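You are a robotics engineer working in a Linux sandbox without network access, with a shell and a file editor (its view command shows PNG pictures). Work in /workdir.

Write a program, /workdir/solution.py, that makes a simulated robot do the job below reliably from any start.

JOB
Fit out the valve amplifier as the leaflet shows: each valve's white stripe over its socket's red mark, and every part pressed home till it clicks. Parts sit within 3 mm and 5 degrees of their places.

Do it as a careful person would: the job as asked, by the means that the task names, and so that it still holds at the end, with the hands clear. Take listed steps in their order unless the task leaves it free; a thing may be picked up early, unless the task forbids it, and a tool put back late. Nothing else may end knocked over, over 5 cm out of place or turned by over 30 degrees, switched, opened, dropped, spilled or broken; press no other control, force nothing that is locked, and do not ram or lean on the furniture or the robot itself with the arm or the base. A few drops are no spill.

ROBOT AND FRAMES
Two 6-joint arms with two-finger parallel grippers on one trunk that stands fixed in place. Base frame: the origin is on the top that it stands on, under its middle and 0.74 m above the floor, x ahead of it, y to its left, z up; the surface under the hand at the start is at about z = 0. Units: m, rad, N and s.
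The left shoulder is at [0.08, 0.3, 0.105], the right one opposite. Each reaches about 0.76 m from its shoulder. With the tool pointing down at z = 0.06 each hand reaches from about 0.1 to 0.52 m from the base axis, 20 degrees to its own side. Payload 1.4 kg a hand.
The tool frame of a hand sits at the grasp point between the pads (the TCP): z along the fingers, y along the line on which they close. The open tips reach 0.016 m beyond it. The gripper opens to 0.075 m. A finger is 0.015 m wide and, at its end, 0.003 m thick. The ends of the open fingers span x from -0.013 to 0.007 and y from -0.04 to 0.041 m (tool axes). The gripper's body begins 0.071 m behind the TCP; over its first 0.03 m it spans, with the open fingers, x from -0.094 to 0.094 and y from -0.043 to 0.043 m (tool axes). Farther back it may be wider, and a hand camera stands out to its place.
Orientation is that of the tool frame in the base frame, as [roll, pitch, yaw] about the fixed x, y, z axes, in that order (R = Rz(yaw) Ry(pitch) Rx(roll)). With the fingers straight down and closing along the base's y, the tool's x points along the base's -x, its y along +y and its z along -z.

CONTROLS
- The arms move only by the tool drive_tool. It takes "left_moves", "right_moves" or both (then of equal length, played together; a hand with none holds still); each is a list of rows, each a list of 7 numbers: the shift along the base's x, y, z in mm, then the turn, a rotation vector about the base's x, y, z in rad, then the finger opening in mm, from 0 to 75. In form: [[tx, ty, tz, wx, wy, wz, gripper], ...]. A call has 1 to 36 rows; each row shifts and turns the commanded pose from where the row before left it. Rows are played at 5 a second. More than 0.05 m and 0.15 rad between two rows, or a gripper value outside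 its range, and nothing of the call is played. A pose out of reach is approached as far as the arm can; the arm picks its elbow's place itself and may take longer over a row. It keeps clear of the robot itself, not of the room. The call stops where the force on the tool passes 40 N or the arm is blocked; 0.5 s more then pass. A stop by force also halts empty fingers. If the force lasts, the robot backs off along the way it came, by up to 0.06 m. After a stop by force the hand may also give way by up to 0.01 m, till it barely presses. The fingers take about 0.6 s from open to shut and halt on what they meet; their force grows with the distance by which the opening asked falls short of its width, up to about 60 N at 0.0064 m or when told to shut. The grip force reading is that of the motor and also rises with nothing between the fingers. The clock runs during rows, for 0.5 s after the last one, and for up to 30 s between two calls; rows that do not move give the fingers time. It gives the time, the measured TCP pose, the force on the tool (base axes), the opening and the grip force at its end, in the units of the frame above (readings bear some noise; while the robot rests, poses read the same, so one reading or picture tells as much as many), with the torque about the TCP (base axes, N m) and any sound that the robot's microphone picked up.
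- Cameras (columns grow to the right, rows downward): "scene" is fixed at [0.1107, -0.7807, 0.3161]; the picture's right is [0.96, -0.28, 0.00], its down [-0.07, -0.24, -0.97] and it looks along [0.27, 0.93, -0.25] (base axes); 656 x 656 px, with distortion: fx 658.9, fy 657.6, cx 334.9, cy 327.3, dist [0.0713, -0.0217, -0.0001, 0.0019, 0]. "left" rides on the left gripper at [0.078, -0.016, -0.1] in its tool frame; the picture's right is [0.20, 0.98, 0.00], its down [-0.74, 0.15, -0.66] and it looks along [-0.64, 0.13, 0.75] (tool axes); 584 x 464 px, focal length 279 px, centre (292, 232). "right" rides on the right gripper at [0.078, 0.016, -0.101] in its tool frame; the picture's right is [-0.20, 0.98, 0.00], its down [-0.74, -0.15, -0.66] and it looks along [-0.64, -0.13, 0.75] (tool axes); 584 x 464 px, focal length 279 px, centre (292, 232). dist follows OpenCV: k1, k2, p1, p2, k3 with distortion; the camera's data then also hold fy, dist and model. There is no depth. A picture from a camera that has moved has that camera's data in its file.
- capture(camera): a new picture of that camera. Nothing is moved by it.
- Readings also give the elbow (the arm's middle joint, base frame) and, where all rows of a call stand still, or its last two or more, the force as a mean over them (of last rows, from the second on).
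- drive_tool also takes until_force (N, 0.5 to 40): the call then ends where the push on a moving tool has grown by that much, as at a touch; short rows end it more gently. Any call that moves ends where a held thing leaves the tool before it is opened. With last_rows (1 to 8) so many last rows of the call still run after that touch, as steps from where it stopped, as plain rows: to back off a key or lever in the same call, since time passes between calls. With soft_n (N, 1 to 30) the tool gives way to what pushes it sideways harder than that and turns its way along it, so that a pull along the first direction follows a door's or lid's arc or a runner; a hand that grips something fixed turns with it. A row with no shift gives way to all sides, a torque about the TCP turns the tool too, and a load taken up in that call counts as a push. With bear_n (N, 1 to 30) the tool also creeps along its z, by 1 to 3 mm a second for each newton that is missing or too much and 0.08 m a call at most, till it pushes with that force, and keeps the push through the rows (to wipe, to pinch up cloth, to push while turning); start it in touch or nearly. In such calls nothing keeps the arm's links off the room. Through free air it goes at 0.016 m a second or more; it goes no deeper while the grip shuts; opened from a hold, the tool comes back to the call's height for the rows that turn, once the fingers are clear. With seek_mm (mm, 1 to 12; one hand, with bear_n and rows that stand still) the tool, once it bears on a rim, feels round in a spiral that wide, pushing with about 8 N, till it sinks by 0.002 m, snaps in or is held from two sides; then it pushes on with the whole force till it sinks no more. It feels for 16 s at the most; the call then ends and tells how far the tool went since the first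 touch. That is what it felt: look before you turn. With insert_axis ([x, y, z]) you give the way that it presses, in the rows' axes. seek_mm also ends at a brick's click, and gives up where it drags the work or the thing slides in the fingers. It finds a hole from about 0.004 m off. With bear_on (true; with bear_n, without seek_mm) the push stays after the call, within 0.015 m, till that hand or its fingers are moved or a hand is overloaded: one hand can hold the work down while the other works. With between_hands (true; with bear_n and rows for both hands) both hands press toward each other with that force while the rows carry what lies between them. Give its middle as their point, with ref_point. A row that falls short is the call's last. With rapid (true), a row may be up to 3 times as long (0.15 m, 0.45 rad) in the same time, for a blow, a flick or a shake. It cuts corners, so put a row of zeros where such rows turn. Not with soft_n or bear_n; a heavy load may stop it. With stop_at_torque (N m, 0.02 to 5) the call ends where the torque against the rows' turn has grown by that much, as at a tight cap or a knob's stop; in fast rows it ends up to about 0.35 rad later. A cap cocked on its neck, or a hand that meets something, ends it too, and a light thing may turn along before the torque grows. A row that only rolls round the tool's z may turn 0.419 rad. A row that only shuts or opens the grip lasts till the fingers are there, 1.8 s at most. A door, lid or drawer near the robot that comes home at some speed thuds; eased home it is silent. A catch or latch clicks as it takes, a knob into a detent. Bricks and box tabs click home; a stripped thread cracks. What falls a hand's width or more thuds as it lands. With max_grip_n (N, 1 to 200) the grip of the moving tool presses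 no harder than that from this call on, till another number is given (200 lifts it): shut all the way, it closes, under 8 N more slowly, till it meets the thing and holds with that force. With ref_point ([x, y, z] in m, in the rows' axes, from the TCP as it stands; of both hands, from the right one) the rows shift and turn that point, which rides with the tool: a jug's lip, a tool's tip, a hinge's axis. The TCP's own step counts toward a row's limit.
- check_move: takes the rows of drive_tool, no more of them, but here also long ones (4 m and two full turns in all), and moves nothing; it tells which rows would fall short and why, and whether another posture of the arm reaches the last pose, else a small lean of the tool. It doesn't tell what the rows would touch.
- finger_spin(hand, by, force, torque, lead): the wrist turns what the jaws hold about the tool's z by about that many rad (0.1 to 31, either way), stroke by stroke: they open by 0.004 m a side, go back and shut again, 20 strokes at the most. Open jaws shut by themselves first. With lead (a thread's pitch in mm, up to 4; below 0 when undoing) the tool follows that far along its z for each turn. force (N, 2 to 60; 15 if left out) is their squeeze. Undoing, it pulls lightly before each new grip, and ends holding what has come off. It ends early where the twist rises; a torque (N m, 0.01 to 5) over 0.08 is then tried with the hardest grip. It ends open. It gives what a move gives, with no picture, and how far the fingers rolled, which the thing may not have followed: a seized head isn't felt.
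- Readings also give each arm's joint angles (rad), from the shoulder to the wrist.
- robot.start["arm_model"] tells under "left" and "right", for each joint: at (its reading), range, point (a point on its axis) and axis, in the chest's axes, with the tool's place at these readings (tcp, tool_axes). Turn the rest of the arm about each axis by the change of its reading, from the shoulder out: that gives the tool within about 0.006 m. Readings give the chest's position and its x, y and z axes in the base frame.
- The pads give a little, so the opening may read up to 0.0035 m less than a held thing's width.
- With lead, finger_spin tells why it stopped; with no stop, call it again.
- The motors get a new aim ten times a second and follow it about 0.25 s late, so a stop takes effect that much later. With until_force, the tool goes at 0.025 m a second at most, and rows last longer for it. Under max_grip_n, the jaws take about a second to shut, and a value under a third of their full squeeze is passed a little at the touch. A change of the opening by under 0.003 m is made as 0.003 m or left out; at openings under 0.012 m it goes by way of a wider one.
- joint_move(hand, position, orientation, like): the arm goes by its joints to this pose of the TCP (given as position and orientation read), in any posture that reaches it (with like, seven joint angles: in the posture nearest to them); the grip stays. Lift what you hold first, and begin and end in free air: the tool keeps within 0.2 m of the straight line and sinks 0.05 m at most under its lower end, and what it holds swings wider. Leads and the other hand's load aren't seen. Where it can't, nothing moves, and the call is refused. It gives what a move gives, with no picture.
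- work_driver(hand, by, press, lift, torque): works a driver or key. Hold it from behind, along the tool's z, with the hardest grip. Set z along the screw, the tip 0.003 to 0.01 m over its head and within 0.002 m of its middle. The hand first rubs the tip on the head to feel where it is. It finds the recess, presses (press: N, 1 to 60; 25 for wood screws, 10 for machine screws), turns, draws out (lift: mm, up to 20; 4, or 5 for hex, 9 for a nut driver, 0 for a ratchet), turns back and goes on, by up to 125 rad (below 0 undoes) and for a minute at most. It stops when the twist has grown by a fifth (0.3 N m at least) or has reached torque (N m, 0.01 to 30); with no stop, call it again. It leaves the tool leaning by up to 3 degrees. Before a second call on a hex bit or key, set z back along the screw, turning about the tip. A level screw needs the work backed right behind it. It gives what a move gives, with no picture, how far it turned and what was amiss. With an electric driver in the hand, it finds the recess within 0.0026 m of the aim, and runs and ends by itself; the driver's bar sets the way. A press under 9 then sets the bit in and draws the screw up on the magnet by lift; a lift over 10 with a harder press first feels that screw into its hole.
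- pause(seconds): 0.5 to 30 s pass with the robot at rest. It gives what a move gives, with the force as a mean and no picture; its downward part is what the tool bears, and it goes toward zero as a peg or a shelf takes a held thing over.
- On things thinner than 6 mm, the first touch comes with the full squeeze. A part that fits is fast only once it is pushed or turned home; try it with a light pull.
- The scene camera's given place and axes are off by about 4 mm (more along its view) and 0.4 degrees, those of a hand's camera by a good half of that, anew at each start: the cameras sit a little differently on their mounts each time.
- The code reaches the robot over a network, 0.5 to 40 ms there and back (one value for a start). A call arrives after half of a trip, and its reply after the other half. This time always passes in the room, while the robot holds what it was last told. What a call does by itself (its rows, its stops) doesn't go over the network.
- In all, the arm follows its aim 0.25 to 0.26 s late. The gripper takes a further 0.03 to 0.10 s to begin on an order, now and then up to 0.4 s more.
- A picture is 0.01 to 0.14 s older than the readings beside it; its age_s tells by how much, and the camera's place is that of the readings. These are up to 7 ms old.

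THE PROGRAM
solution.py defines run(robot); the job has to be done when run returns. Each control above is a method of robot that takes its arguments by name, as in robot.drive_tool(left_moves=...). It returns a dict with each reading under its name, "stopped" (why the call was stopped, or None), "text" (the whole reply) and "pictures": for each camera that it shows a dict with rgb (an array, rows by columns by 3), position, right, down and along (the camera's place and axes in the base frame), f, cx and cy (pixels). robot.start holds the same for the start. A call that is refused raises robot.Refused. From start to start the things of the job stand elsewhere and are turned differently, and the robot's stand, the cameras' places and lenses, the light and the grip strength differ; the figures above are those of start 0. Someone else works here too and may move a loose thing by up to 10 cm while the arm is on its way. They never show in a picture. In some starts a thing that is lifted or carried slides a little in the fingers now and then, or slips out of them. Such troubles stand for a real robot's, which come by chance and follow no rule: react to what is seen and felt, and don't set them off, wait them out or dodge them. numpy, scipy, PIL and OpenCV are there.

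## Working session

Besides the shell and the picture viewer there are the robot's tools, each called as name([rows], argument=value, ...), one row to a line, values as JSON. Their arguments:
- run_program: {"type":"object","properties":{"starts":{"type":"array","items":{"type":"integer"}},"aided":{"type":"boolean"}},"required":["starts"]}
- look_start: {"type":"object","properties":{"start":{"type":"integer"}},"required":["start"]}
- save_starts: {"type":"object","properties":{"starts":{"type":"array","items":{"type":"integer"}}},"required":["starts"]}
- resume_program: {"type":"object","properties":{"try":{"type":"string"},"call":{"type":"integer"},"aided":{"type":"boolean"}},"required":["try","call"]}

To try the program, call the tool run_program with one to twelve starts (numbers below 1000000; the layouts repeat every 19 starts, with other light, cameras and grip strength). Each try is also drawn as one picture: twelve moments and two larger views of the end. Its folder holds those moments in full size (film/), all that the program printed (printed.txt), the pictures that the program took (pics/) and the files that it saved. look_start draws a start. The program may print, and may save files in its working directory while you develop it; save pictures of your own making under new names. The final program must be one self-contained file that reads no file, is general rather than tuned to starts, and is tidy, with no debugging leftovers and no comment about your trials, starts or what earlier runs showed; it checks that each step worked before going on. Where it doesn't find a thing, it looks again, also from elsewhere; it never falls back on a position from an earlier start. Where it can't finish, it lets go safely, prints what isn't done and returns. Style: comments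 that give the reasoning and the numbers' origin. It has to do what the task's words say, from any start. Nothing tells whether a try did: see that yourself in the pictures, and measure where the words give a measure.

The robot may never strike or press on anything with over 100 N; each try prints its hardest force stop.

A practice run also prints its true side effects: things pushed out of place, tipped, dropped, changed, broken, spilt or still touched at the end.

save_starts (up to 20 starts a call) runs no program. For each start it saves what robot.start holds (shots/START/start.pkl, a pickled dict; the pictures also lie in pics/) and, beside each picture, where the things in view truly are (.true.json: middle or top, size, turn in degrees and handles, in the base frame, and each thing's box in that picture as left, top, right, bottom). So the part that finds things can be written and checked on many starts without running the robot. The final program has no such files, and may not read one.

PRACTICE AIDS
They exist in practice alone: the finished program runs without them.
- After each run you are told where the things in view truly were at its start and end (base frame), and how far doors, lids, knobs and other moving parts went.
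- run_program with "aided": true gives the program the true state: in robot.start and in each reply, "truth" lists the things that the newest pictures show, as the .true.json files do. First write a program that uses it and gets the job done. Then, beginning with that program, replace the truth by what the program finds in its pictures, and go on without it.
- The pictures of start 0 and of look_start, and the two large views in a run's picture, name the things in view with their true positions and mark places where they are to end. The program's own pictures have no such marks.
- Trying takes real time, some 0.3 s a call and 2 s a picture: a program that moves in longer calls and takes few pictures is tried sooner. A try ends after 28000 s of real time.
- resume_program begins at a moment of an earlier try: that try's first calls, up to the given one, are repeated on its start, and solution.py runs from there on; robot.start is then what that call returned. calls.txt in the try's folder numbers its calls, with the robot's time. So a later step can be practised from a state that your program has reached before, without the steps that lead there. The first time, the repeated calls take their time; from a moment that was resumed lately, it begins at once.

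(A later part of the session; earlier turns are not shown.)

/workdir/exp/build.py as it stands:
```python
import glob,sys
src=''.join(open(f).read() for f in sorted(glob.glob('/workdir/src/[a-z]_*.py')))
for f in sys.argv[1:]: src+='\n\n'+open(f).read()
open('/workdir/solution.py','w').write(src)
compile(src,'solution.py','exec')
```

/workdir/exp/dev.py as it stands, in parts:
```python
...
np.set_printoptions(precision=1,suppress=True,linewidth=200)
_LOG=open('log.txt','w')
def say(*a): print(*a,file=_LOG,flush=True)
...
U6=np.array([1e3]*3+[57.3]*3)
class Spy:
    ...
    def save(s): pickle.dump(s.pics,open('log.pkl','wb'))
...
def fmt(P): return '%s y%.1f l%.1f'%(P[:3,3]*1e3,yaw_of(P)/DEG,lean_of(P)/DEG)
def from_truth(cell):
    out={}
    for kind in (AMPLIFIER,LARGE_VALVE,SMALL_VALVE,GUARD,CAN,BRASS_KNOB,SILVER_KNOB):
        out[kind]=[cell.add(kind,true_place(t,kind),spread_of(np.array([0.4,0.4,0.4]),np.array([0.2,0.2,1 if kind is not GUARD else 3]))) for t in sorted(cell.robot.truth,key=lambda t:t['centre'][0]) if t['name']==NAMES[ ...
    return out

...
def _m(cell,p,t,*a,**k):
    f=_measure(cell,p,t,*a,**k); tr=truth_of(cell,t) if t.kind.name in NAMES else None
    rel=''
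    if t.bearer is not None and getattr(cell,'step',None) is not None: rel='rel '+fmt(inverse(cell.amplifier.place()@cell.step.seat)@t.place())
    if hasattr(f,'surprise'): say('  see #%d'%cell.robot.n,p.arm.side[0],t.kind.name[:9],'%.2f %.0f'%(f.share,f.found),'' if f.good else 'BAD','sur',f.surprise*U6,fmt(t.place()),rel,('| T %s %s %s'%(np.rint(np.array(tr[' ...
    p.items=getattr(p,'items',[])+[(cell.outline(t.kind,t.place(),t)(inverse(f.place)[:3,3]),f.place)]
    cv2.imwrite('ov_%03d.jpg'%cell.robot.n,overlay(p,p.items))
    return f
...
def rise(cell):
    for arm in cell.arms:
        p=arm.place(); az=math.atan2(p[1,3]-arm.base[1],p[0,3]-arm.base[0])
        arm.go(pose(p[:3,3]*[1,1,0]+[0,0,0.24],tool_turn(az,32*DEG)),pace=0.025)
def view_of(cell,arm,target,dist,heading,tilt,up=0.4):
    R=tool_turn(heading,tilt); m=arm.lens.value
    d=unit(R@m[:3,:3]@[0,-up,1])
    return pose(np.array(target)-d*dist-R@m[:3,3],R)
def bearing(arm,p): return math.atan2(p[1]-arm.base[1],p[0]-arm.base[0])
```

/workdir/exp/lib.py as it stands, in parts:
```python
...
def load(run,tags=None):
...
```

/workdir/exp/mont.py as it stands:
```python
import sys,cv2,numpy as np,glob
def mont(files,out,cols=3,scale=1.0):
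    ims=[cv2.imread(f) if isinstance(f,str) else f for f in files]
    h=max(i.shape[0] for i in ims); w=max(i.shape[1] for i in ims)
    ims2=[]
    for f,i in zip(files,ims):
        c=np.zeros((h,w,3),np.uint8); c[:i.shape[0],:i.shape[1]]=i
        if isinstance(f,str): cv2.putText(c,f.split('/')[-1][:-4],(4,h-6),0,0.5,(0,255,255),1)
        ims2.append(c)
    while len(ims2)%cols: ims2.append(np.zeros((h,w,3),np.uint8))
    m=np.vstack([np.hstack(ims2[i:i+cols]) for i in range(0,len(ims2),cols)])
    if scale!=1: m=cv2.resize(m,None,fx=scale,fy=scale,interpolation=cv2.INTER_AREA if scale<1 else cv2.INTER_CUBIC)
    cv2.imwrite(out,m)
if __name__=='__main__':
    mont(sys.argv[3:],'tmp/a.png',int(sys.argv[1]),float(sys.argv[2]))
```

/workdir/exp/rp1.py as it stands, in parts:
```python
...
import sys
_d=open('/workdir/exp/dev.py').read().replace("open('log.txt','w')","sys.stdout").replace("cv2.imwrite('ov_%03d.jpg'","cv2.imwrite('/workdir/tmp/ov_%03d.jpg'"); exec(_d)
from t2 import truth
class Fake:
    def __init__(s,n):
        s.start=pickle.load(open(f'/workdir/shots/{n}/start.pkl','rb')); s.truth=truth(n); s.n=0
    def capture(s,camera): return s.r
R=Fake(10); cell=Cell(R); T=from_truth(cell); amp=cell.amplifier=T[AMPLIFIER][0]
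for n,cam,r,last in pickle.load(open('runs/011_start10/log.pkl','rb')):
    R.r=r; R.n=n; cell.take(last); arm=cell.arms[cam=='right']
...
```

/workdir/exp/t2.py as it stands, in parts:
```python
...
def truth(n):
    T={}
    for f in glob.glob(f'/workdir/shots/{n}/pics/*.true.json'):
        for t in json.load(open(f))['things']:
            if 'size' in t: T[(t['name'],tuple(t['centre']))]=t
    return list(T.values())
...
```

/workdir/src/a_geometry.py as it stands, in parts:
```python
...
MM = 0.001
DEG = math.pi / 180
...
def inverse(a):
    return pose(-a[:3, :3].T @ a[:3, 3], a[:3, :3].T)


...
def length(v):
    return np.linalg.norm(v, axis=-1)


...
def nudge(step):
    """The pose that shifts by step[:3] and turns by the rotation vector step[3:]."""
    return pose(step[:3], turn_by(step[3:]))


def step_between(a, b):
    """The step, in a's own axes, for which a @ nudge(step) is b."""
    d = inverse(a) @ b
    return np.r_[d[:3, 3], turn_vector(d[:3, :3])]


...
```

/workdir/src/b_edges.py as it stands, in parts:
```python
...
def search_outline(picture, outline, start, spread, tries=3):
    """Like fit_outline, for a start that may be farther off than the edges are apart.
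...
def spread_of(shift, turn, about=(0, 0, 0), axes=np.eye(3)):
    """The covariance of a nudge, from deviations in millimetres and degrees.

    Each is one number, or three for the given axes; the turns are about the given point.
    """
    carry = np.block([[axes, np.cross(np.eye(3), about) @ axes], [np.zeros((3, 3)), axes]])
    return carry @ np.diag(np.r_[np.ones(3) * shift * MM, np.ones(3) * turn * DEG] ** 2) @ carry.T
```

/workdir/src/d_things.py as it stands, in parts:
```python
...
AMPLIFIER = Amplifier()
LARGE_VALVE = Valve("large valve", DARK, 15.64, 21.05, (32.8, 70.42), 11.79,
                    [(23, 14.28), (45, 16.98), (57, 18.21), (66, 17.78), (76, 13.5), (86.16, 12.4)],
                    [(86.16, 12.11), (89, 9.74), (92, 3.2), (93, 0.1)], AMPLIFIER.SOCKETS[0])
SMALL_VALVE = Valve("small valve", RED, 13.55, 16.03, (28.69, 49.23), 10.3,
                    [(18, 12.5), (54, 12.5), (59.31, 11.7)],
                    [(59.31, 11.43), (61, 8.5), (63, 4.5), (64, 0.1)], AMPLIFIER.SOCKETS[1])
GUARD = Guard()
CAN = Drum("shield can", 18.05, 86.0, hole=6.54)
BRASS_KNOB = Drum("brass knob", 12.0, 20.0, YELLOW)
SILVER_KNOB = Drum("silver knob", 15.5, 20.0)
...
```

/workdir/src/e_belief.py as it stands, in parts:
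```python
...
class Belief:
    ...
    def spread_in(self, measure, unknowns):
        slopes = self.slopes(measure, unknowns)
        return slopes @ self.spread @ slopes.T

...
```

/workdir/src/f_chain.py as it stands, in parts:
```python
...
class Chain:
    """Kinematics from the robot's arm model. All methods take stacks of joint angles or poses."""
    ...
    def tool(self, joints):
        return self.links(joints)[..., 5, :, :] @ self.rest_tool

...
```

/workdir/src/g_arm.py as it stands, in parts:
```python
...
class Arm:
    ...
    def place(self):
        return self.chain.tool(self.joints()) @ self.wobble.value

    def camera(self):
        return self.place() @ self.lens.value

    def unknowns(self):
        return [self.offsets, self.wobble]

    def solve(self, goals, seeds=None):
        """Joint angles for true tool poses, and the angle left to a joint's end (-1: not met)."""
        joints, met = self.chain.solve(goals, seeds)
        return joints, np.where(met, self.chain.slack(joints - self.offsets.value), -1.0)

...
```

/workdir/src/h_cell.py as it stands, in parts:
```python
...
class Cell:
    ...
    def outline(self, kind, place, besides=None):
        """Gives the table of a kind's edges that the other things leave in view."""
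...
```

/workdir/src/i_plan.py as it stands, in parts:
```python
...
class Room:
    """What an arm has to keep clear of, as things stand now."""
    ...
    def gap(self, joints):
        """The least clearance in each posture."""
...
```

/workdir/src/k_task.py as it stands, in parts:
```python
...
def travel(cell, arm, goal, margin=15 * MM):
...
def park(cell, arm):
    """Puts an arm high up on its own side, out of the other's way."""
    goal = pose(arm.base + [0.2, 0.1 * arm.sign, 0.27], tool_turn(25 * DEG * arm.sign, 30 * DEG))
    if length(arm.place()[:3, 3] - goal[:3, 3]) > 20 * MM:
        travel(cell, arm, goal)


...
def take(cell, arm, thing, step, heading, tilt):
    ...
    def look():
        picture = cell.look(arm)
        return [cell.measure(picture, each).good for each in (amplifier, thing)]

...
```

View /workdir/tmp/a.png

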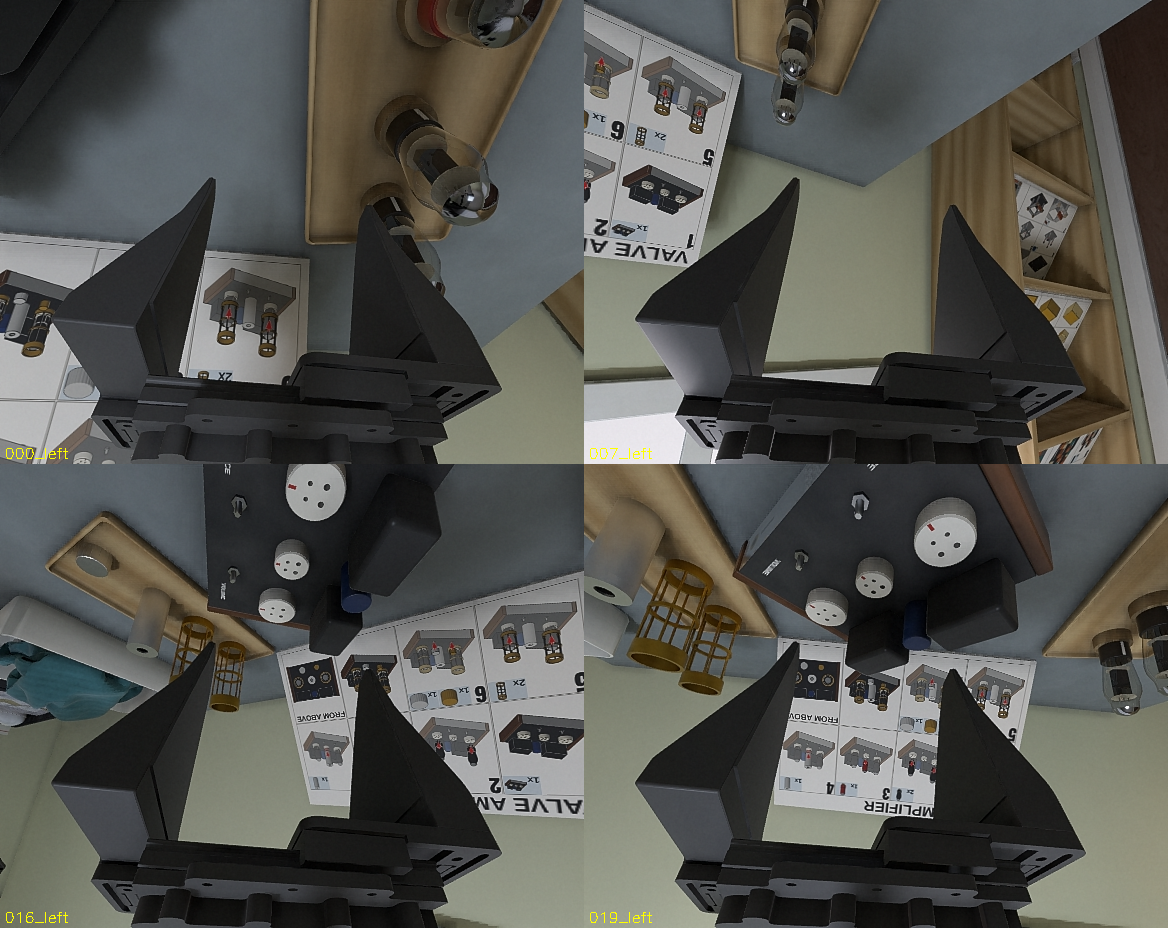

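```bash
cd /workdir && cat exp/armerr2.py | head -40; cat exp/calib.py | head -40; ls runs
```

```text
from lib import *
from kin import Kin, IDX
D=pickle.load(open('tmp/armerr.pkl','rb'))
from scipy.optimize import least_squares
groups={}
for d in D: groups.setdefault((d[0],d[1]),[]).append(d)
for (run,h),G in groups.items():
    st=pickle.load(open(f'shots/{run.split("start")[1]}/start.pkl','rb'))
    k=Chain(st,h)
    Q=[np.array(g[5][h+'_joint angles'])[IDX] for g in G]
    def res(x,raw=False):
        out=[];rw=[]
        for g,q in zip(G,Q):
            run_,cam,share,found,A,last,tool,mount,place,spread=g
            Tt=k.tool(q+x[:6]*DEG)@inverse(k.tool(q))@tool
            C=Tt@mount@nudge(np.r_[x[6:9]*MM,x[9:12]*DEG])
            pl=inverse(C)@A@upright(x[12]*MM,x[13]*MM,x[15]*MM,x[14]*DEG)
            pm=place.copy(); pm[:3,3]*=1+x[16]/100
            e=step_between(pm,pl)
            rw.append(e*[1e3,1e3,1e3,57.3,57.3,57.3])
            out.append(np.linalg.solve(np.linalg.cholesky(spread+spread_of(0.6,0.15)),e))
        if raw: return np.array(rw)
        return np.r_[np.concatenate(out),x[:6]/2,x[6:9]/2,x[9:12]/0.3,x[12:15]/0.3,x[15]/20,x[16]/10]
    s=least_squares(res,np.zeros(17)); r=res(s.x,True); sd=np.sqrt(np.diag(np.linalg.inv(s.jac.T@s.jac)))
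    print(run[4:],h,'off',np.round(s.x[:6],1),'cam',np.round(s.x[6:12],1),'z, scale',np.round(s.x[15:],1),np.round(sd[15:],1),'rms',np.round(np.sqrt((r**2).mean(0)),2))
from lib import *
def calibrate(make,G,fixed,pics,places,blurs=(2,1.5,1.0,0.8,0.6,0.6),reg=0.5,hold=(0,0,0,0,0,0),extra=None):
    """make(g,eye)->(Outline with .tags, solids)"""
    G=dict(G); free=[k for k in G if k not in fixed]; n=len(free); places=list(places)
    for blur in blurs:
      for it in range(2):
        H=np.zeros((n+6*len(pics),)*2); b=np.zeros(len(H)); stat={}
        for i,(p,pl) in enumerate(zip(pics,places)):
            eye=inverse(pl)[:3,3]; o,sol=make(G,eye,i); rows=np.vstack(o.rows)
            tags=np.concatenate([[t]*len(rw) for t,rw in zip(o.tags,o.rows)])
            vis=~hidden(sol,eye,rows[:,:3])&p.shows(p.pixels(apply(pl,rows[:,:3])))
            H[n+6*i:n+6*i+6,n+6*i:n+6*i+6]+=np.diag(np.r_[[1e4]*3,[1e2]*3]+np.array(hold)*1e9)
            if vis.sum()<8: continue
            s=EdgeSearch(p,rows[vis],pl,2.5*blur+1); gap,tr=s.pull(s.shift(pl),blur); Sl=s.slopes(pl)
            J=np.zeros((len(gap),len(H))); J[:,n+6*i:n+6*i+6]=Sl
            for j,k in enumerate(free):
                g=dict(G); g[k]+=1e-4; r2=np.vstack(make(g,eye,i)[0].rows)
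                if len(r2)!=len(rows):
                    g[k]-=2e-4; r2=np.vstack(make(g,eye,i)[0].rows); sg=-1
                else: sg=1
                if len(r2)==len(rows): J[:,j]=sg*((r2[vis,:3]-rows[vis,:3])*Sl[:,:3]).sum(1)/1e-4
            w=tr*s.weight
            H+=J.T@(w[:,None]*J); b+=J.T@(w*gap)
            for t,g_,t_ in zip(tags[vis],gap,tr): stat.setdefault(t,[]).append((g_,t_))
        H[range(n),range(n)]+=reg
        d=np.linalg.solve(H,b)
        for j,k in enumerate(free): G[k]+=d[j]
        places=[pl@nudge(d[n+6*i:n+6*i+6]) for i,pl in enumerate(places)]
    print({k:round(float(v),2) for k,v in G.items()})
    for t,v in stat.items():
        v=np.array(v); ok=v[:,1]>0.5; print('  ',t,len(v),'found %.2f'%ok.mean(),'%.2f %.2f'%(v[ok,0].mean(),v[ok,0].std()) if ok.any() else '')
    return G,places
class TO(Outline):
    def __init__(s,eye): super().__init__(eye); s.tags=[]
    def tag(s,n): s.tags.extend([n]*(len(s.rows)-len(s.tags)))
002_start4
003_start7
004_start6
005_start9
006_start0
007_start0
007_start11
007_start5
007_start9
008_start7
009_start7
010_start0
010_start9
011_start10
```

```bash
cd /workdir && cat > exp/rp2.py <<'EOF'
from lib import *
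import sys
_d=open('/workdir/exp/dev.py').read().replace("open('log.txt','w')","sys.stdout").replace("cv2.imwrite('ov_%03d.jpg'","cv2.imwrite('/workdir/tmp/ov_%03d.jpg'"); exec(_d)
from t2 import truth
from scipy.optimize import least_squares
class Fake:
    def __init__(s,n):
        s.start=pickle.load(open(f'/workdir/shots/{n}/start.pkl','rb')); s.truth=truth(n); s.n=0
    def capture(s,camera): return s.r
R=Fake(10); cell=Cell(R); T=from_truth(cell); amp=cell.amplifier=T[AMPLIFIER][0]
log=[(0,'left',R.start,R.start)]+pickle.load(open('runs/011_start10/log.pkl','rb'))
D=[]
for n,cam,r,last in log:
    if cam!='left': continue
    R.r=r; R.n=n; cell.take(last); arm=cell.arms[0]
    p=cell.look(arm)
    for t in cell.things:
        seen=lambda: inverse(arm.camera())@t.place()
        S=cell.belief.spread_in(seen,arm.unknowns()+[arm.lens]+t.unknowns())
        f=search_outline(p,cell.outline(t.kind,t.place(),t),seen(),S+spread_of(1.0,0.5),tries=6)
        if f.share>0.5 and f.found>40:
            print(n,t.kind.name,'%.2f %.0f'%(f.share,f.found),fmt(arm.camera()@f.place),fmt(t.place()),arm.read/DEG)
            D.append((n,t,arm.read.copy(),f))
m0=arm.lens.value
def res(x,raw=False):
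    out=[]
    for n,t,q,f in D:
        C=arm.chain.tool(q+x[:6]*DEG)@m0@nudge(np.r_[x[6:9]*MM,x[9:12]*DEG])
        e=step_between(f.place,inverse(C)@t.place())
        S=np.linalg.inv(f.information+1e-3*np.eye(6))+spread_of(0.8,0.3)
        if raw: print(n,t.kind.name,e*U6,np.sqrt(np.diag(S))*U6)
        out.append(np.linalg.solve(np.linalg.cholesky(S),e))
    return np.r_[np.concatenate(out),x[:6]/2,x[6:9]/2,x[9:12]/0.3]
s=least_squares(res,np.zeros(12),loss='soft_l1'); print(s.x,s.cost); res(s.x,True)
EOF
python3 exp/rp2.py
```

```text
0 large valve 0.68 111 [368.3 375.8  19. ] y-78.4 l2.8 [376. 380.  19.] y-81.0 l0.0 [ 0.4 25.8 76.6 80.  89.9  0.5]
0 large valve 0.78 60 [435.  389.2  18.5] y-78.4 l1.4 [446. 391.  19.] y-81.0 l0.0 [ 0.4 25.8 76.6 80.  89.9  0.5]
6 large valve 0.84 102 [380.1 361.8  13.8] y-79.2 l3.8 [376. 380.  19.] y-81.0 l0.0 [-26.8 -18.6  87.2  81.3  89.3  -1.5]
13 amplifier 0.87 484 [312.6  87.3  -8.9] y-43.4 l4.0 [325.  83.   0.] y-45.0 l0.0 [ 40.  -13.3  98.1  70.   90.    0.7]
13 guard 0.54 105 [ 398.1 -142.1  -10.6] y-87.9 l3.8 [ 400. -145.    4.] y-90.0 l0.0 [ 40.  -13.3  98.1  70.   90.    0.7]
13 guard 0.57 252 [ 477.9 -138.1  -15.3] y-87.2 l4.0 [ 480. -145.    4.] y-90.0 l0.0 [ 40.  -13.3  98.1  70.   90.    0.7]
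13 shield can 0.64 112 [ 318.8 -136.8   -0.5] y-86.3 l3.8 [ 325. -145.    4.] y-90.0 l0.0 [ 40.  -13.3  98.1  70.   90.    0.7]
13 silver knob 0.69 53 [ 241.2 -141.7    1.1] y-104.3 l3.2 [ 245. -142.    4.] y-107.0 l0.0 [ 40.  -13.3  98.1  70.   90.    0.7]
15 amplifier 0.89 546 [317.2  91.1  -8.4] y-43.2 l3.4 [325.  83.   0.] y-45.0 l0.0 [ 51.8  -9.6 102.3  67.2 108.4  41.6]
15 large valve 0.61 136 [420.2 396.    8.2] y-80.5 l3.0 [376. 380.  19.] y-81.0 l0.0 [ 51.8  -9.6 102.3  67.2 108.4  41.6]
15 large valve 0.66 155 [426.6 403.2   2.3] y-78.7 l2.4 [446. 391.  19.] y-81.0 l0.0 [ 51.8  -9.6 102.3  67.2 108.4  41.6]
15 guard 0.62 359 [ 402.3 -135.4   -8. ] y-87.8 l3.1 [ 400. -145.    4.] y-90.0 l0.0 [ 51.8  -9.6 102.3  67.2 108.4  41.6]
15 guard 0.64 338 [ 483.7 -133.1  -13.1] y-88.1 l2.8 [ 480. -145.    4.] y-90.0 l0.0 [ 51.8  -9.6 102.3  67.2 108.4  41.6]
15 shield can 0.68 98 [ 323.6 -133.7   -0.5] y-86.4 l3.1 [ 325. -145.    4.] y-90.0 l0.0 [ 51.8  -9.6 102.3  67.2 108.4  41.6]
18 large valve 0.76 137 [375.8 365.9  16.5] y-79.1 l4.6 [376. 380.  19.] y-81.0 l0.0 [-23.4  -4.5 109.6  50.   65.5 -34.8]
18 large valve 0.62 83 [445.3 379.3  12.6] y-80.1 l4.5 [446. 391.  19.] y-81.0 l0.0 [-23.4  -4.5 109.6  50.   65.5 -34.8]
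[  0.   -0.2   0.1  -2.2   1.3  -2.8  -4.3  -3.9 -11.2  -0.6  -0.1   0.1] 169.32280290368504
0 large valve [-1.3 -1.3 -6.3 -0.3 -0.   0.4] [0.9 0.8 1.1 0.4 0.4 1. ]
0 large valve [-1.8  1.3 -9.5 -1.6 -0.8  0.4] [2.4 3.1 5.1 1.9 1.6 1.4]
6 large valve [-7.1 -5.4  0.  -0.7  0.1 -0. ] [0.8 1.7 2.2 0.7 0.4 2.1]
13 amplifier [ 3.8 -2.   0.2  0.4  0.2  0.5] [0.8 0.8 0.8 0.3 0.3 0.3]
13 guard [-0.2 -1.2  1.3 -0.1  0.4 -0.1] [2.6 1.8 2.  0.6 0.7 1.4]
13 guard [ 1.1 -1.2  0.5  0.   0.8 -0.8] [1.3 1.3 1.1 0.4 0.4 0.8]
13 shield can [ 8.   3.2 -3.6 -0.1  0.6 -1.6] [   2.7    1.5    2.     0.5    0.9 1727.9]
13 silver knob [ 2.3  1.8  0.  -0.8  0.1 -0.7] [  9.9   6.    8.6   1.3   2.6 470.6]
15 amplifier [ 0.7  0.5 -0.3  0.2 -0.1  0.3] [0.8 0.8 0.8 0.3 0.3 0.3]
15 large valve [ -3.8 -61.2  -1.7  -4.1  -2.8   1.5] [1.5 1.9 1.5 0.8 0.6 1.2]
15 large valve [ 0.4  2.2 -0.4 -1.  -0.8 -0.2] [1.4 1.9 1.3 0.7 0.6 1.2]
15 guard [-1.3 -0.9  0.4 -0.1  0.3 -0.1] [0.9 0.9 0.9 0.3 0.3 0.4]
15 guard [-1.9 -2.5  1.1 -0.5  0.6  0.2] [1.  1.1 0.9 0.4 0.4 0.5]
15 shield can [ 3.3  2.8 -2.8 -0.2  0.5 -1.5] [   1.1    1.1    1.     0.5    0.5 1772. ]
18 large valve [-0.6 -0.3  0.1 -0.4  0.6 -0.1] [0.8 0.9 1.  0.4 0.4 0.7]
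18 large valve [-0.3 -0.3 -0.2 -0.8  0.7  0.8] [0.8 1.2 1.1 0.8 0.4 1.2]
```

```bash
cd /workdir && python3 - <<'EOF'
import pickle,glob,numpy as np
np.set_printoptions(precision=0,suppress=True,linewidth=200)
for f in sorted(glob.glob('runs/00[3-7]*/log.pkl')):
    L=pickle.load(open(f,'rb')); print(f,len(L))
    for h in ('left','right'):
        print('  ',h,[int(np.degrees(last[h+'_joint angles'][0])) for tag,c,r,last in L if c==h])
EOF
cat exp/e1.py | head -60
```

```text
runs/003_start7/log.pkl 10
   left [-26, 22, 26, 20, 26, 33, 34, 35, 34]
   right []
runs/004_start6/log.pkl 24
   left [29, 29, 28, 28, 25, 24, 45, 32, 26, 8, 29, 32, 32, 32, 31, 32, 32, 32, -2, 14, 18, -16, -24, -16]
   right []
runs/005_start9/log.pkl 16
   left [55, 55, 55, 55, 55, 55, 55]
   right [11, 8, 19, 12, 37, 10, 16, 48, 48]
runs/006_start0/log.pkl 7
   left []
   right []
runs/007_start0/log.pkl 32
   left [42, 42, 44, 50, 38, 50, 47, 49, 48, 41, 27, 73, 53, 48, 55, 63]
   right [51, 52, 35, 63, 70, 26, 55, 85, 55, 66, 54, 69, 51, 49, 36, 82]
runs/007_start11/log.pkl 32
   left [63, 71, 23, 57, 50, 20, 54, 50, 64, 38, 33, 66, 57, 64, 89, 60]
   right [55, 33, 51, 57, 63, 54, 19, 56, 54, 49, 41, 51, 74, 50, 52, 52]
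runs/007_start5/log.pkl 32
   left [37, 63, 30, 42, 45, 43, 48, 30, 55, 77, 34, 27, 44, 30, 37, 64]
   right [65, 32, 77, 59, 54, 64, 58, 39, 52, 66, 84, 56, 39, 53, 62, 30]
runs/007_start9/log.pkl 32
   left [56, 39, 40, 32, 33, 35, 50, 53, 65, 61, 40, 40, 47, 47, 41, 51]
   right [13, 41, 32, 51, 34, 22, 51, 57, 17, 24, 72, 61, 33, 55, 22, 40]
K=np.array([80,80,80,10,10,10.])
def qread(arm): return arm.reading('joint angles')[arm.chain.real]
def push(cell,arm,thing,forces,amp):
    q0=qread(arm); T0=arm.chain.tool(q0); cmd=q0; r0=arm.read(); a0=thing.place()
    for F in list(forces)+[0]:
        dz=arm.read()[2,3]-r0[2,3]
        q=arm.chain.solve(upright(0,0,dz)@T0,q0)[0][0]
        S=arm.chain.slopes(arm.chain.links(q))
        new=q+S[:,:3]@[0,0,-F]/K
        path=arm.chain.tool(np.linspace(cmd,new,4 if F else 8)); cmd=new
        rows=[np.r_[b[:3,3]-a[:3,3],turn_vector(b[:3,:3]@a[:3,:3].T)] for a,b in zip(path,path[1:])]
        stop=arm.drive(rows+[np.zeros(6)]*3)
        tau=S@np.r_[arm.reading('mean force'),arm.reading('moment')]
        say('F',F,'moved',(arm.read()[:3,3]-r0[:3,3])*1e3,turn_vector(arm.read()[:3,:3]@r0[:3,:3].T)/DEG,'mean',arm.reading('mean force'),'defl mrad',(qread(arm)-cmd)*1e3,'tau/K',tau/K*1e3)
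        if stop: break
def run(robot):
    robot=Spy(robot); cell=Cell(robot); L,R=cell.arms
    try:
        robot.loud=False
        T=from_truth(cell); amp=T[AMPLIFIER][0]; v=T[LARGE_VALVE][0]
        rise(cell); park(cell,R)
        c=amp.place()[:3,3]+[0,0,0.06]; b=bearing(L,c)
        for dh,tilt,dist in ((0,15,0.24),(30,25,0.22)):
            travel(cell,L,view_of(cell,L,c,dist,b+dh*DEG,tilt*DEG)); see(cell,L,[amp])
        seat=amp.place()@upright(-0.068,-0.004,0.0635)
        turn=wrap(yaw_of(seat)-yaw_of(v.place()))
        az=(bearing(L,v.place()[:3,3])+bearing(L,seat[:3,3])-turn)/2
        G=pose(apply(v.place(),[0,0,0.06]),tool_turn(az,30*DEG))
        travel(cell,L,upright(0,0,0.065)@G); see(cell,L,[v])
        G=pose(apply(v.place(),[0,0,0.06]),tool_turn(az,30*DEG))
        L.go(upright(0,0,0.01)@G); see(cell,L,[v])
        L.go(G); see(cell,L,[v]); robot.loud=True
        L.fingers(0,max_grip_n=45)
        v.bearer=L; L.load=v
        cell.belief.reset(v.own,inverse(L.place())@v.own.value,spread_of(2,3))
        L.go(upright(0,0,0.035)@L.place()); see(cell,L,[v],'lifted')
        def goal(h,dx=0,dy=0,yaw=0): return amp.place()@upright(-0.068+dx*MM,-0.004+dy*MM,0.0635+h,yaw*DEG)@inverse(v.own.value)
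        robot.loud=False
        travel(cell,L,goal(0.04)); see(cell,L,[amp,v],'hover')
        for off in ((0,0,0),(2,0,0),(-2,0,0),(0,2,0),(0,-2,0),(3.5,0,0),(0,3.5,0),(0,0,6),(0,0,12),(0,0,20),(0,0,0)):
            L.go(goal(0.026,*off)); see(cell,L,[amp,v]); L.go(goal(0.021,*off)); L.go(goal(0.017,*off))
            before=fmt(inverse(amp.place())@v.place())
            L.drive([[0,0,-0.003,0,0,0]]*4+[np.zeros(6)]*3); after=fmt(inverse(amp.place())@v.place()); F=L.reading('mean force')
            see(cell,L,[]); t=truth_of(cell,v)
            say(off,'#%d'%robot.n,before,'->',after,F,t['foot_top_z'],t['tilt'],t['yaw'])
        robot.loud=True
        L.drive([[0,0,0.002,0,0,0]]*2+[np.zeros(6)])
        push(cell,L,v,(5,10,14,18,22,26,30),amp)
        see(cell,L,[amp,v],'pressed')
        L.fingers(0.06); L.go(upright(0,0,0.06)@L.place()); see(cell,L,[amp])
        say(truth_of(cell,v))
    finally:
        robot.save()
```

```bash
cd /workdir && cat > exp/e4.py <<'EOF'
def run(robot):
    robot=Spy(robot); cell=Cell(robot); L,R=cell.arms; robot.loud=False
    rng=np.random.default_rng(1)
    try:
        T=from_truth(cell); amp=cell.amplifier=T[AMPLIFIER][0]
        rise(cell)
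        for arm in (R,L): park(cell,arm)
        for arm in (R,L):
            mine=T[LARGE_VALVE]+T[SMALL_VALVE] if arm is L else T[GUARD]+T[CAN]
            cell.look(arm)
            n=0
            for k in range(200):
                t=amp if n%5 in (1,3) else mine[rng.integers(len(mine))]
                c=t.place()[:3,3]*[1,1,0]+[0,0,0.06]
                g=view_of(cell,arm,c,rng.uniform(0.17,0.28),bearing(arm,c)+rng.uniform(-60,60)*DEG,rng.uniform(-5,50)*DEG)
                q,sl=arm.solve(g)
                if sl[0]<0.1 or Room(cell,arm,work=[c]).gap(q)[0]<0.035: continue
                try: travel(cell,arm,g,margin=0.03)
                except Trouble as e: say(e); continue
                cell.look(arm); n+=1
                if n>=18: break
            park(cell,arm)
    finally:
        robot.save()
EOF
python3 exp/build.py exp/dev.py exp/e4.py
```

```text
(no output)
```

run_program(starts=[10,3,14], aided=true)

```text
start 10: the program ran to its end; ended at 137 s after 80 calls; force stops 0; side effects: none; picture: runs/012_start10/film.png
truly, at the start (base frame, m): valve amplifier middle [0.325, 0.083, 0.048], turned -45.0 degrees; large valve middle [0.446, 0.391, 0.059], turned -81.0 degrees; large valve middle [0.376, 0.38, 0.059], turned -81.0 degrees; small valve middle [0.307, 0.369, 0.044], turned -81.0 degrees; shield can middle [0.325, -0.145, 0.047], turned -90.0 degrees; valve guard middle [0.48, -0.145, 0.062], turned -90.0 degrees; valve guard middle [0.4, -0.145, 0.062], turned -90.0 degrees; volume knob middle [0.245, -0.142, 0.014], turned -107.0 degrees; balance knob middle [0.233, 0.356, 0.014], turned -81.0 degrees; valve tray middle [0.342, 0.374, 0.01], turned -81.0 degrees; teal t-shirt middle [0.369, -0.432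, 0.05], its own corners (two of the hem, then the upper outer ends) [[0.326, -0.53, 0.006], [0.345, -0.498, 0.005], [0.409, -0.528, 0.035], [0.394, -0.528, 0.008]], the middle of its top edge [0.391, -0.373, 0.083], 12% lying open; washing basket middle [0.375, -0.428, 0.035], turned 180.0 degrees; guard tray middle [0.37, -0.145, 0.007], turned -90.0 degrees; amplifier leaflet middle [0.625, 0.13, 0.133], turned -90.0 degrees
truly, at the end (base frame, m): valve amplifier middle [0.325, 0.083, 0.048], turned -45.0 degrees; large valve middle [0.446, 0.391, 0.059], turned -81.0 degrees; large valve middle [0.376, 0.38, 0.059], turned -81.0 degrees; small valve middle [0.307, 0.369, 0.044], turned -81.0 degrees; shield can middle [0.325, -0.145, 0.047], turned -90.0 degrees; valve guard middle [0.48, -0.145, 0.062], turned -90.0 degrees; valve guard middle [0.4, -0.145, 0.062], turned -90.0 degrees; volume knob middle [0.245, -0.142, 0.014], turned -107.0 degrees; balance knob middle [0.233, 0.356, 0.014], turned -81.0 degrees; teal t-shirt middle [0.369, -0.432, 0.05], its own corners (two of the hem, then the upper outer ends) [[0.326, -0.53, 0.006], [0.345, -0.498, 0.005], [0.409, -0.528, 0.035], [0.394, -0.528, 0.008]], the middle of its top edge [0.391, -0.373, 0.083], 12% lying open; washing basket middle [0.375, -0.428, 0.035], turned 180.0 degrees; valve tray middle [0.342, 0.374, 0.01], turned -81.0 degrees; guard tray middle [0.37, -0.145, 0.007], turned -90.0 degrees

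start 3: the program ran to its end; ended at 145 s after 80 calls; force stops 0; side effects: none; picture: runs/012_start3/film.png
truly, at the start (base frame, m): valve amplifier middle [0.391, 0.152, 0.048], turned 80.0 degrees; large valve middle [0.454, 0.404, 0.059], turned -89.0 degrees; large valve middle [0.384, 0.403, 0.059], turned -89.0 degrees; small valve middle [0.314, 0.401, 0.044], turned -89.0 degrees; shield can middle [0.308, -0.174, 0.047], turned -92.0 degrees; valve guard middle [0.463, -0.179, 0.062], turned -92.0 degrees; valve guard middle [0.383, -0.176, 0.062], turned -92.0 degrees; volume knob middle [0.237, -0.204, 0.014], turned -82.0 degrees; balance knob middle [0.239, 0.399, 0.014], turned -89.0 degrees; teal t-shirt middle [0.369, -0.432, 0.05], its own corners (two of the hem, then the upper outer ends) [[0.326, -0.53, 0.006], [0.345, -0.498, 0.005], [0.409, -0.528, 0.035], [0.394, -0.528, 0.008]], the middle of its top edge [0.391, -0.373, 0.083], 12% lying open; washing basket middle [0.375, -0.428, 0.035], turned 180.0 degrees; guard tray middle [0.353, -0.175, 0.007], turned -92.0 degrees; valve tray middle [0.349, 0.402, 0.01], turned -89.0 degrees
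truly, at the end (base frame, m): valve amplifier middle [0.391, 0.152, 0.048], turned 80.0 degrees; large valve middle [0.454, 0.404, 0.059], turned -89.0 degrees; large valve middle [0.384, 0.403, 0.059], turned -89.0 degrees; small valve middle [0.314, 0.401, 0.044], turned -89.0 degrees; shield can middle [0.308, -0.174, 0.047], turned -92.0 degrees; valve guard middle [0.463, -0.179, 0.062], turned -92.0 degrees; valve guard middle [0.383, -0.176, 0.062], turned -92.0 degrees; volume knob middle [0.237, -0.204, 0.014], turned -82.0 degrees; teal t-shirt middle [0.369, -0.432, 0.05], its own corners (two of the hem, then the upper outer ends) [[0.326, -0.53, 0.006], [0.345, -0.498, 0.005], [0.409, -0.528, 0.035], [0.394, -0.528, 0.008]], the middle of its top edge [0.391, -0.373, 0.083], 12% lying open; valve tray middle [0.349, 0.402, 0.01], turned -89.0 degrees; washing basket middle [0.375, -0.428, 0.035], turned 180.0 degrees; guard tray middle [0.353, -0.175, 0.007], turned -92.0 degrees

start 14: the program ran to its end; ended at 144 s after 80 calls; force stops 0; side effects: none; picture: runs/012_start14/film.png
truly, at the start (base frame, m): valve amplifier middle [0.31, 0.006, 0.048], turned 71.0 degrees; large valve middle [0.459, 0.29, 0.059], turned -95.0 degrees; large valve middle [0.39, 0.296, 0.059], turned -95.0 degrees; small valve middle [0.32, 0.302, 0.044], turned -95.0 degrees; shield can middle [0.353, -0.275, 0.047], turned -91.0 degrees; valve guard middle [0.508, -0.279, 0.062], turned -91.0 degrees; valve guard middle [0.428, -0.277, 0.062], turned -91.0 degrees; volume knob middle [0.196, -0.292, 0.01], turned 128.0 degrees; balance knob middle [0.245, 0.308, 0.014], turned -95.0 degrees; valve tray middle [0.355, 0.299,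 0.01], turned -95.0 degrees; guard tray middle [0.398, -0.276, 0.007], turned -91.0 degrees; teal t-shirt middle [0.369, -0.532, 0.05], its own corners (two of the hem, then the upper outer ends) [[0.326, -0.63, 0.006], [0.345, -0.598, 0.005], [0.409, -0.628, 0.035], [0.394, -0.628, 0.008]], the middle of its top edge [0.391, -0.473, 0.083], 12% lying open; washing basket middle [0.375, -0.528, 0.035], turned 180.0 degrees; amplifier leaflet middle [0.627, 0.05, 0.133], turned -89.0 degrees
truly, at the end (base frame, m): valve amplifier middle [0.31, 0.006, 0.048], turned 71.0 degrees; large valve middle [0.459, 0.29, 0.059], turned -95.0 degrees; large valve middle [0.39, 0.296, 0.059], turned -95.0 degrees; small valve middle [0.32, 0.302, 0.044], turned -95.0 degrees; shield can middle [0.353, -0.275, 0.047], turned -91.0 degrees; valve guard middle [0.508, -0.279, 0.062], turned -91.0 degrees; valve guard middle [0.428, -0.277, 0.062], turned -91.0 degrees; volume knob middle [0.196, -0.292, 0.01], turned 128.0 degrees; balance knob middle [0.245, 0.308, 0.014], turned -95.0 degrees; teal t-shirt middle [0.369, -0.532, 0.05], its own corners (two of the hem, then the upper outer ends) [[0.326, -0.63, 0.006], [0.345, -0.598, 0.005], [0.409, -0.628, 0.035], [0.394, -0.628, 0.008]], the middle of its top edge [0.391, -0.473, 0.083], 12% lying open; washing basket middle [0.375, -0.528, 0.035], turned 180.0 degrees; valve tray middle [0.355, 0.299, 0.01], turned -95.0 degrees; guard tray middle [0.398, -0.276, 0.007], turned -91.0 degrees
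```

```bash
cd /workdir && cat > exp/rp3.py <<'EOF'
from lib import *
import sys
_d=open('/workdir/exp/dev.py').read().replace("open('log.txt','w')","sys.stdout").replace("cv2.imwrite('ov_%03d.jpg'","cv2.imwrite('/workdir/tmp/ov_%03d.jpg'"); exec(_d)
from t2 import truth
class Fake:
    def __init__(s,n):
        s.start=pickle.load(open(f'/workdir/shots/{n}/start.pkl','rb')); s.truth=truth(n); s.n=0
    def capture(s,camera): return s.r
out={}
for st in (10,3,14):
    R=Fake(st); cell=Cell(R); T=from_truth(cell); amp=cell.amplifier=T[AMPLIFIER][0]
    log=[(0,'left',R.start,R.start),(0,'right',R.start,R.start)]+pickle.load(open(f'runs/012_start{st}/log.pkl','rb'))
    prev={}
    for n,cam,r,last in log:
        R.r=r; R.n=n; cell.take(last); arm=cell.arms[cam=='right']
        p=cell.look(arm)
        for t in cell.things:
            if t.kind in (BRASS_KNOB,SILVER_KNOB): continue
            seen=lambda: inverse(arm.camera())@t.place()
            if length(seen()[:3,3])>0.42: continue
            S=cell.belief.spread_in(seen,arm.unknowns()+[arm.lens]+t.unknowns())
            f=search_outline(p,cell.outline(t.kind,t.place(),t),seen(),S+spread_of(1.0,0.5),tries=6)
            if f.share>0.6 and f.found>80:
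                out.setdefault((st,cam),[]).append((n,t.kind.name,t.place(),arm.read.copy(),prev.get(cam,arm.read).copy(),f.place,f.information,arm.lens.value))
        prev[cam]=arm.read.copy()
pickle.dump(out,open('tmp/wide.pkl','wb')); print({k:len(v) for k,v in out.items()})
EOF
time python3 exp/rp3.py
cat > exp/rp4.py <<'EOF'
from lib import *
from scipy.optimize import least_squares
U6=np.array([1e3]*3+[57.3]*3); np.set_printoptions(precision=1,suppress=True,linewidth=200)
W=pickle.load(open('tmp/wide.pkl','rb'))
for (st,h),D in W.items():
    ch=Chain(pickle.load(open(f'shots/{st}/start.pkl','rb')),h)
    Q=np.array([d[3] for d in D]); P=np.array([d[4] for d in D])
    Ls=[np.linalg.inv(np.linalg.cholesky(np.linalg.inv(d[6]+np.diag([1e2]*3+[10]*3))+spread_of(0.7,np.array([0.2,0.2,0.5])))) for d in D]
    for model in ('const','gain','sin','back','base'):
        def res(x,raw=False):
            q=Q+x[:6]*DEG; B=np.eye(4); e=x[12:18]
            if model=='gain': q=q+e*DEG*(Q-ch.rest)
            if model=='sin': q=q+e*DEG*np.sin(Q-ch.rest)+x[18:24]*DEG*(np.cos(Q-ch.rest)-1)
            if model=='back': q=q+e*DEG*np.clip((Q-P)/0.03,-1,1)
            if model=='base': B=nudge(np.r_[e[:3]*3*MM,e[3:]*DEG])
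            C=B@ch.tool(q)@D[0][7]@nudge(np.r_[x[6:9]*MM,x[9:12]*DEG])
            E=np.array([step_between(d[5],inverse(c)@d[2]) for d,c in zip(D,C)])
            w=np.array([L@e for L,e in zip(Ls,E)])
            if raw: return E*U6,w
            return np.r_[w.ravel(),x[:6]/2,x[6:9]/2,x[9:12]/0.3,x[12:]/2]
        s=least_squares(res,np.zeros(24),loss='soft_l1'); E,w=res(s.x,True)
        print(st,h,model,'cost %.0f'%s.cost,s.x[:6],s.x[6:12],s.x[12:18] if model!='const' else '',s.x[18:] if model=='sin' else '',np.median(np.abs(E),0))
EOF
time python3 exp/rp4.py
```

```text
{(10, 'left'): 25, (10, 'right'): 35, (3, 'right'): 30, (3, 'left'): 30, (14, 'left'): 11, (14, 'right'): 22}
10 left const cost 212 [ 1.7 -2.   1.1 -1.8  2.1 -1.7] [ 2.4 -0.7 -3.   0.1  0.4  0.2]   [2.6 2.3 2.  0.4 0.4 0.3]
10 left gain cost 138 [ 1.  -0.9  0.9 -1.2  1.7 -2.3] [-0.1 -0.2 -0.3 -0.   0.2  0.2] [ 1.1  2.   0.7  1.4 -0.3  0.1]  [1.5 1.2 1.1 0.4 0.5 0.6]
10 left sin cost 134 [ 1.  -0.8  0.7 -1.1  1.8 -2.1] [-0.3 -0.4 -0.3 -0.1  0.2  0.2] [ 1.3  2.   1.3  1.4 -0.5  0.1] [0.3 0.8 0.9 0.3 0.4 0.3] [1.  0.9 0.9 0.5 0.4 0.7]
10 left back cost 177 [ 1.6 -1.7  0.8 -1.8  1.9 -1.9] [ 1.2 -0.7 -2.6  0.1  0.4  0.3] [ 0.5  0.2  0.2  0.2 -0.1 -0.3]  [2.1 1.7 1.9 0.3 0.4 0.7]
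10 left base cost 41 [ 1.1  0.2 -0.1 -2.3  1.9 -2.8] [ 0.3  0.5 -1.   0.2 -0.1 -0. ] [-1.7 -2.2 -0.1 -0.2 -0.5  0.9]  [0.8 0.3 0.5 0.3 0.3 0.3]
10 right const cost 169 [-1.3 -0.2  1.9 -1.1 -2.2  1.1] [ 0.1  3.3 -5.9  0.4  0.2  0.2]   [0.6 1.5 1.6 0.2 0.3 0.4]
10 right gain cost 130 [-1.1 -0.4  1.3 -0.4 -2.1  1.1] [-0.5 -1.1 -2.4  0.   0.2  0.2] [-0.1 -0.2 -0.8 -1.4 -0.8  0. ]  [0.7 1.6 1.3 0.2 0.3 0.3]
10 right sin cost 124 [-1.  -0.4  1.3 -0.5 -2.   1.1] [-0.5 -1.  -2.5  0.   0.3  0.3] [-0.3 -0.3 -0.3 -1.9 -1.  -0. ] [-0.3  0.1  1.9  1.  -0.3 -0.2] [0.6 1.4 1.4 0.1 0.3 0.3]
10 right back cost 152 [-1.2 -0.3  2.2 -1.3 -2.1  1.2] [ 0.2  3.9 -6.1  0.3  0.2  0.2] [-0.1  0.1 -0.1 -0.   0.   0. ]  [0.5 1.5 1.4 0.2 0.3 0.4]
10 right base cost 97 [-1.2  0.1  1.4 -0.7 -2.9  1.7] [-0.1  0.8 -4.1  0.6  0.   0.1] [ 1.2 -1.9 -1.2 -0.4 -1.1  0.3]  [0.7 1.  0.9 0.2 0.1 0.2]
3 right const cost 121 [ 0.1  0.1  0.4 -0.6  0.8  2. ] [ 3.5  1.4 -5.2 -0.3 -0.1 -0.2]   [0.9 1.2 1.5 0.2 0.3 0.5]
3 right gain cost 91 [ 0.2 -0.3  0.4 -0.2  0.8  2.1] [ 3.4 -0.6 -2.  -0.6 -0.1 -0.2] [-0.2  0.1 -0.3 -0.7 -1.   0.2]  [0.7 0.9 1.2 0.3 0.1 0.5]
3 right sin cost 86 [ 0.2 -0.3  0.4 -0.1  0.7  1.9] [ 3.6 -0.6 -1.7 -0.7 -0.1 -0.2] [-0.   0.2 -0.4 -0.9 -1.3  0.3] [ 0.3 -0.1  0.   0.2 -0.2 -0.9] [0.6 0.7 1.2 0.3 0.1 0.5]
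3 right back cost 87 [ 0.3 -0.4  1.  -0.8  0.8  2.3] [ 2.8  2.3 -4.  -0.2 -0.2 -0.2] [-0.1  0.1 -0.2  0.  -0.1  0.1]  [0.5 1.  0.9 0.2 0.1 0.6]
3 right base cost 88 [-0.   0.3  0.2 -0.5  0.5  2.2] [ 3.   3.4 -4.3  0.1 -0.  -0.1] [ 0.1 -0.3 -1.8 -0.2 -0.9  0. ]  [0.7 1.1 1.  0.2 0.2 0.5]
3 left const cost 133 [ 0.2  0.2  0.2  0.8 -1.1 -5.1] [-1.   1.4 -1.2  0.3  0.1  0.3]   [1.1 1.3 0.8 0.2 0.2 0.2]
3 left gain cost 71 [ 1.1  0.6 -0.6  1.2 -1.2 -5.1] [-0.8  0.4 -1.7  0.1  0.1  0.3] [-1.3 -0.4  0.3  0.2 -0.7 -0.1]  [0.4 1.1 0.7 0.3 0.2 0.6]
3 left sin cost 67 [ 0.6  0.5 -0.5  1.3 -1.1 -5.1] [-1.   0.4 -1.3  0.1  0.1  0.3] [ 0.  -0.3 -0.2  0.3 -0.7 -0.2] [ 1.8 -0.3 -0.8 -0.1  0.4 -0.2] [0.4 0.9 0.7 0.3 0.2 0.6]
3 left back cost 87 [-0.   0.2  0.1  0.8 -1.1 -5.4] [-0.4  1.  -1.4  0.5  0.1  0.2] [-0.5 -0.   0.   0.   0.  -0.3]  [0.5 1.1 0.9 0.2 0.2 0.5]
3 left base cost 40 [-1.3  0.1  0.7  1.1 -0.8 -5.6] [ 1.1  0.4 -4.1  0.1 -0.1 -0.1] [ 1.  -1.  -0.9  0.2 -0.5 -0.9]  [0.4 0.4 0.8 0.2 0.2 0.2]
14 left const cost 87 [ 1.4 -0.2 -2.  -0.3 -0.1 -1.4] [ 1.4 -8.5 -2.7 -0.5  0.4  0.2]   [2.2 1.2 2.2 0.4 0.4 0.3]
14 left gain cost 50 [ 0.1  0.3 -0.9 -0.6 -0.6 -2.1] [-1.8 -3.8 -1.  -1.   0.1  0.3] [ 1.3  1.9  0.9  0.8 -0.3  1.5]  [0.5 0.5 0.9 0.4 0.5 0.7]
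14 left sin cost 49 [ 0.1  0.1 -0.8 -0.7 -0.7 -2.1] [-1.2 -3.8 -1.  -0.8  0.1  0.3] [1.1 1.  0.7 0.8 0.1 1.5] [-0.9  2.5 -0.7 -0.3 -1.6 -0.6] [0.3 0.5 0.8 0.4 0.5 0.7]
14 left back cost 64 [ 1.2 -1.  -0.8 -1.2 -0.1 -1.5] [ 0.2 -5.6 -3.1 -0.4  0.2  0.3] [0.3 0.7 0.3 0.2 0.1 0.2]  [1.  0.6 1.8 0.3 0.3 0.6]
14 left base cost 17 [ 0.9  0.8 -0.8 -2.5 -1.  -2.4] [-0.3  1.  -2.  -0.1  0.   0.1] [-1.4 -0.7 -1.5  0.2 -1.1  1.2]  [0.2 0.2 0.7 0.3 0.1 0.2]
14 right const cost 92 [ 0.2 -0.8  0.5 -1.2 -0.7 -1.1] [ 0.1  1.2  1.   0.1 -0.1 -0.1]   [1.2 1.1 1.1 0.3 0.2 0.3]
14 right gain cost 77 [ 0.1 -0.9  0.7 -1.  -0.7 -1.2] [ 0.2  0.9  3.  -0.1  0.   0. ] [ 0.3  0.5 -0.2 -0.6 -0.5  0.1]  [1.1 0.8 0.8 0.3 0.2 0.5]
14 right sin cost 67 [ 0.1 -0.9  0.7 -1.2 -0.7 -1.2] [-0.1  1.1  2.4  0.   0.   0. ] [-0.   0.3  0.1 -0.2 -0.2 -0.1] [-1.5  0.7  0.3 -0.9 -0.7  0.4] [0.8 0.8 1.  0.3 0.2 0.4]
14 right back cost 89 [ 0.2 -0.8  0.6 -1.2 -0.7 -1.1] [ 0.1  1.3  1.1  0.1 -0.  -0.1] [ 0.1  0.1 -0.   0.  -0.  -0.1]  [0.8 1.  0.8 0.3 0.2 0.4]
14 right base cost 59 [ 0.4 -0.2  0.6 -1.8 -0.8 -1.3] [ 0.3  3.9  2.7  0.4 -0.  -0. ] [-0.5  0.1 -0.3  0.1 -0.6 -0.5]  [0.9 0.7 0.8 0.2 0.2 0.3]
real	1m0.366s
user	1m26.668s
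sys	0m1.135s

real	0m11.051s
user	0m11.210s
sys	0m0.040s
```

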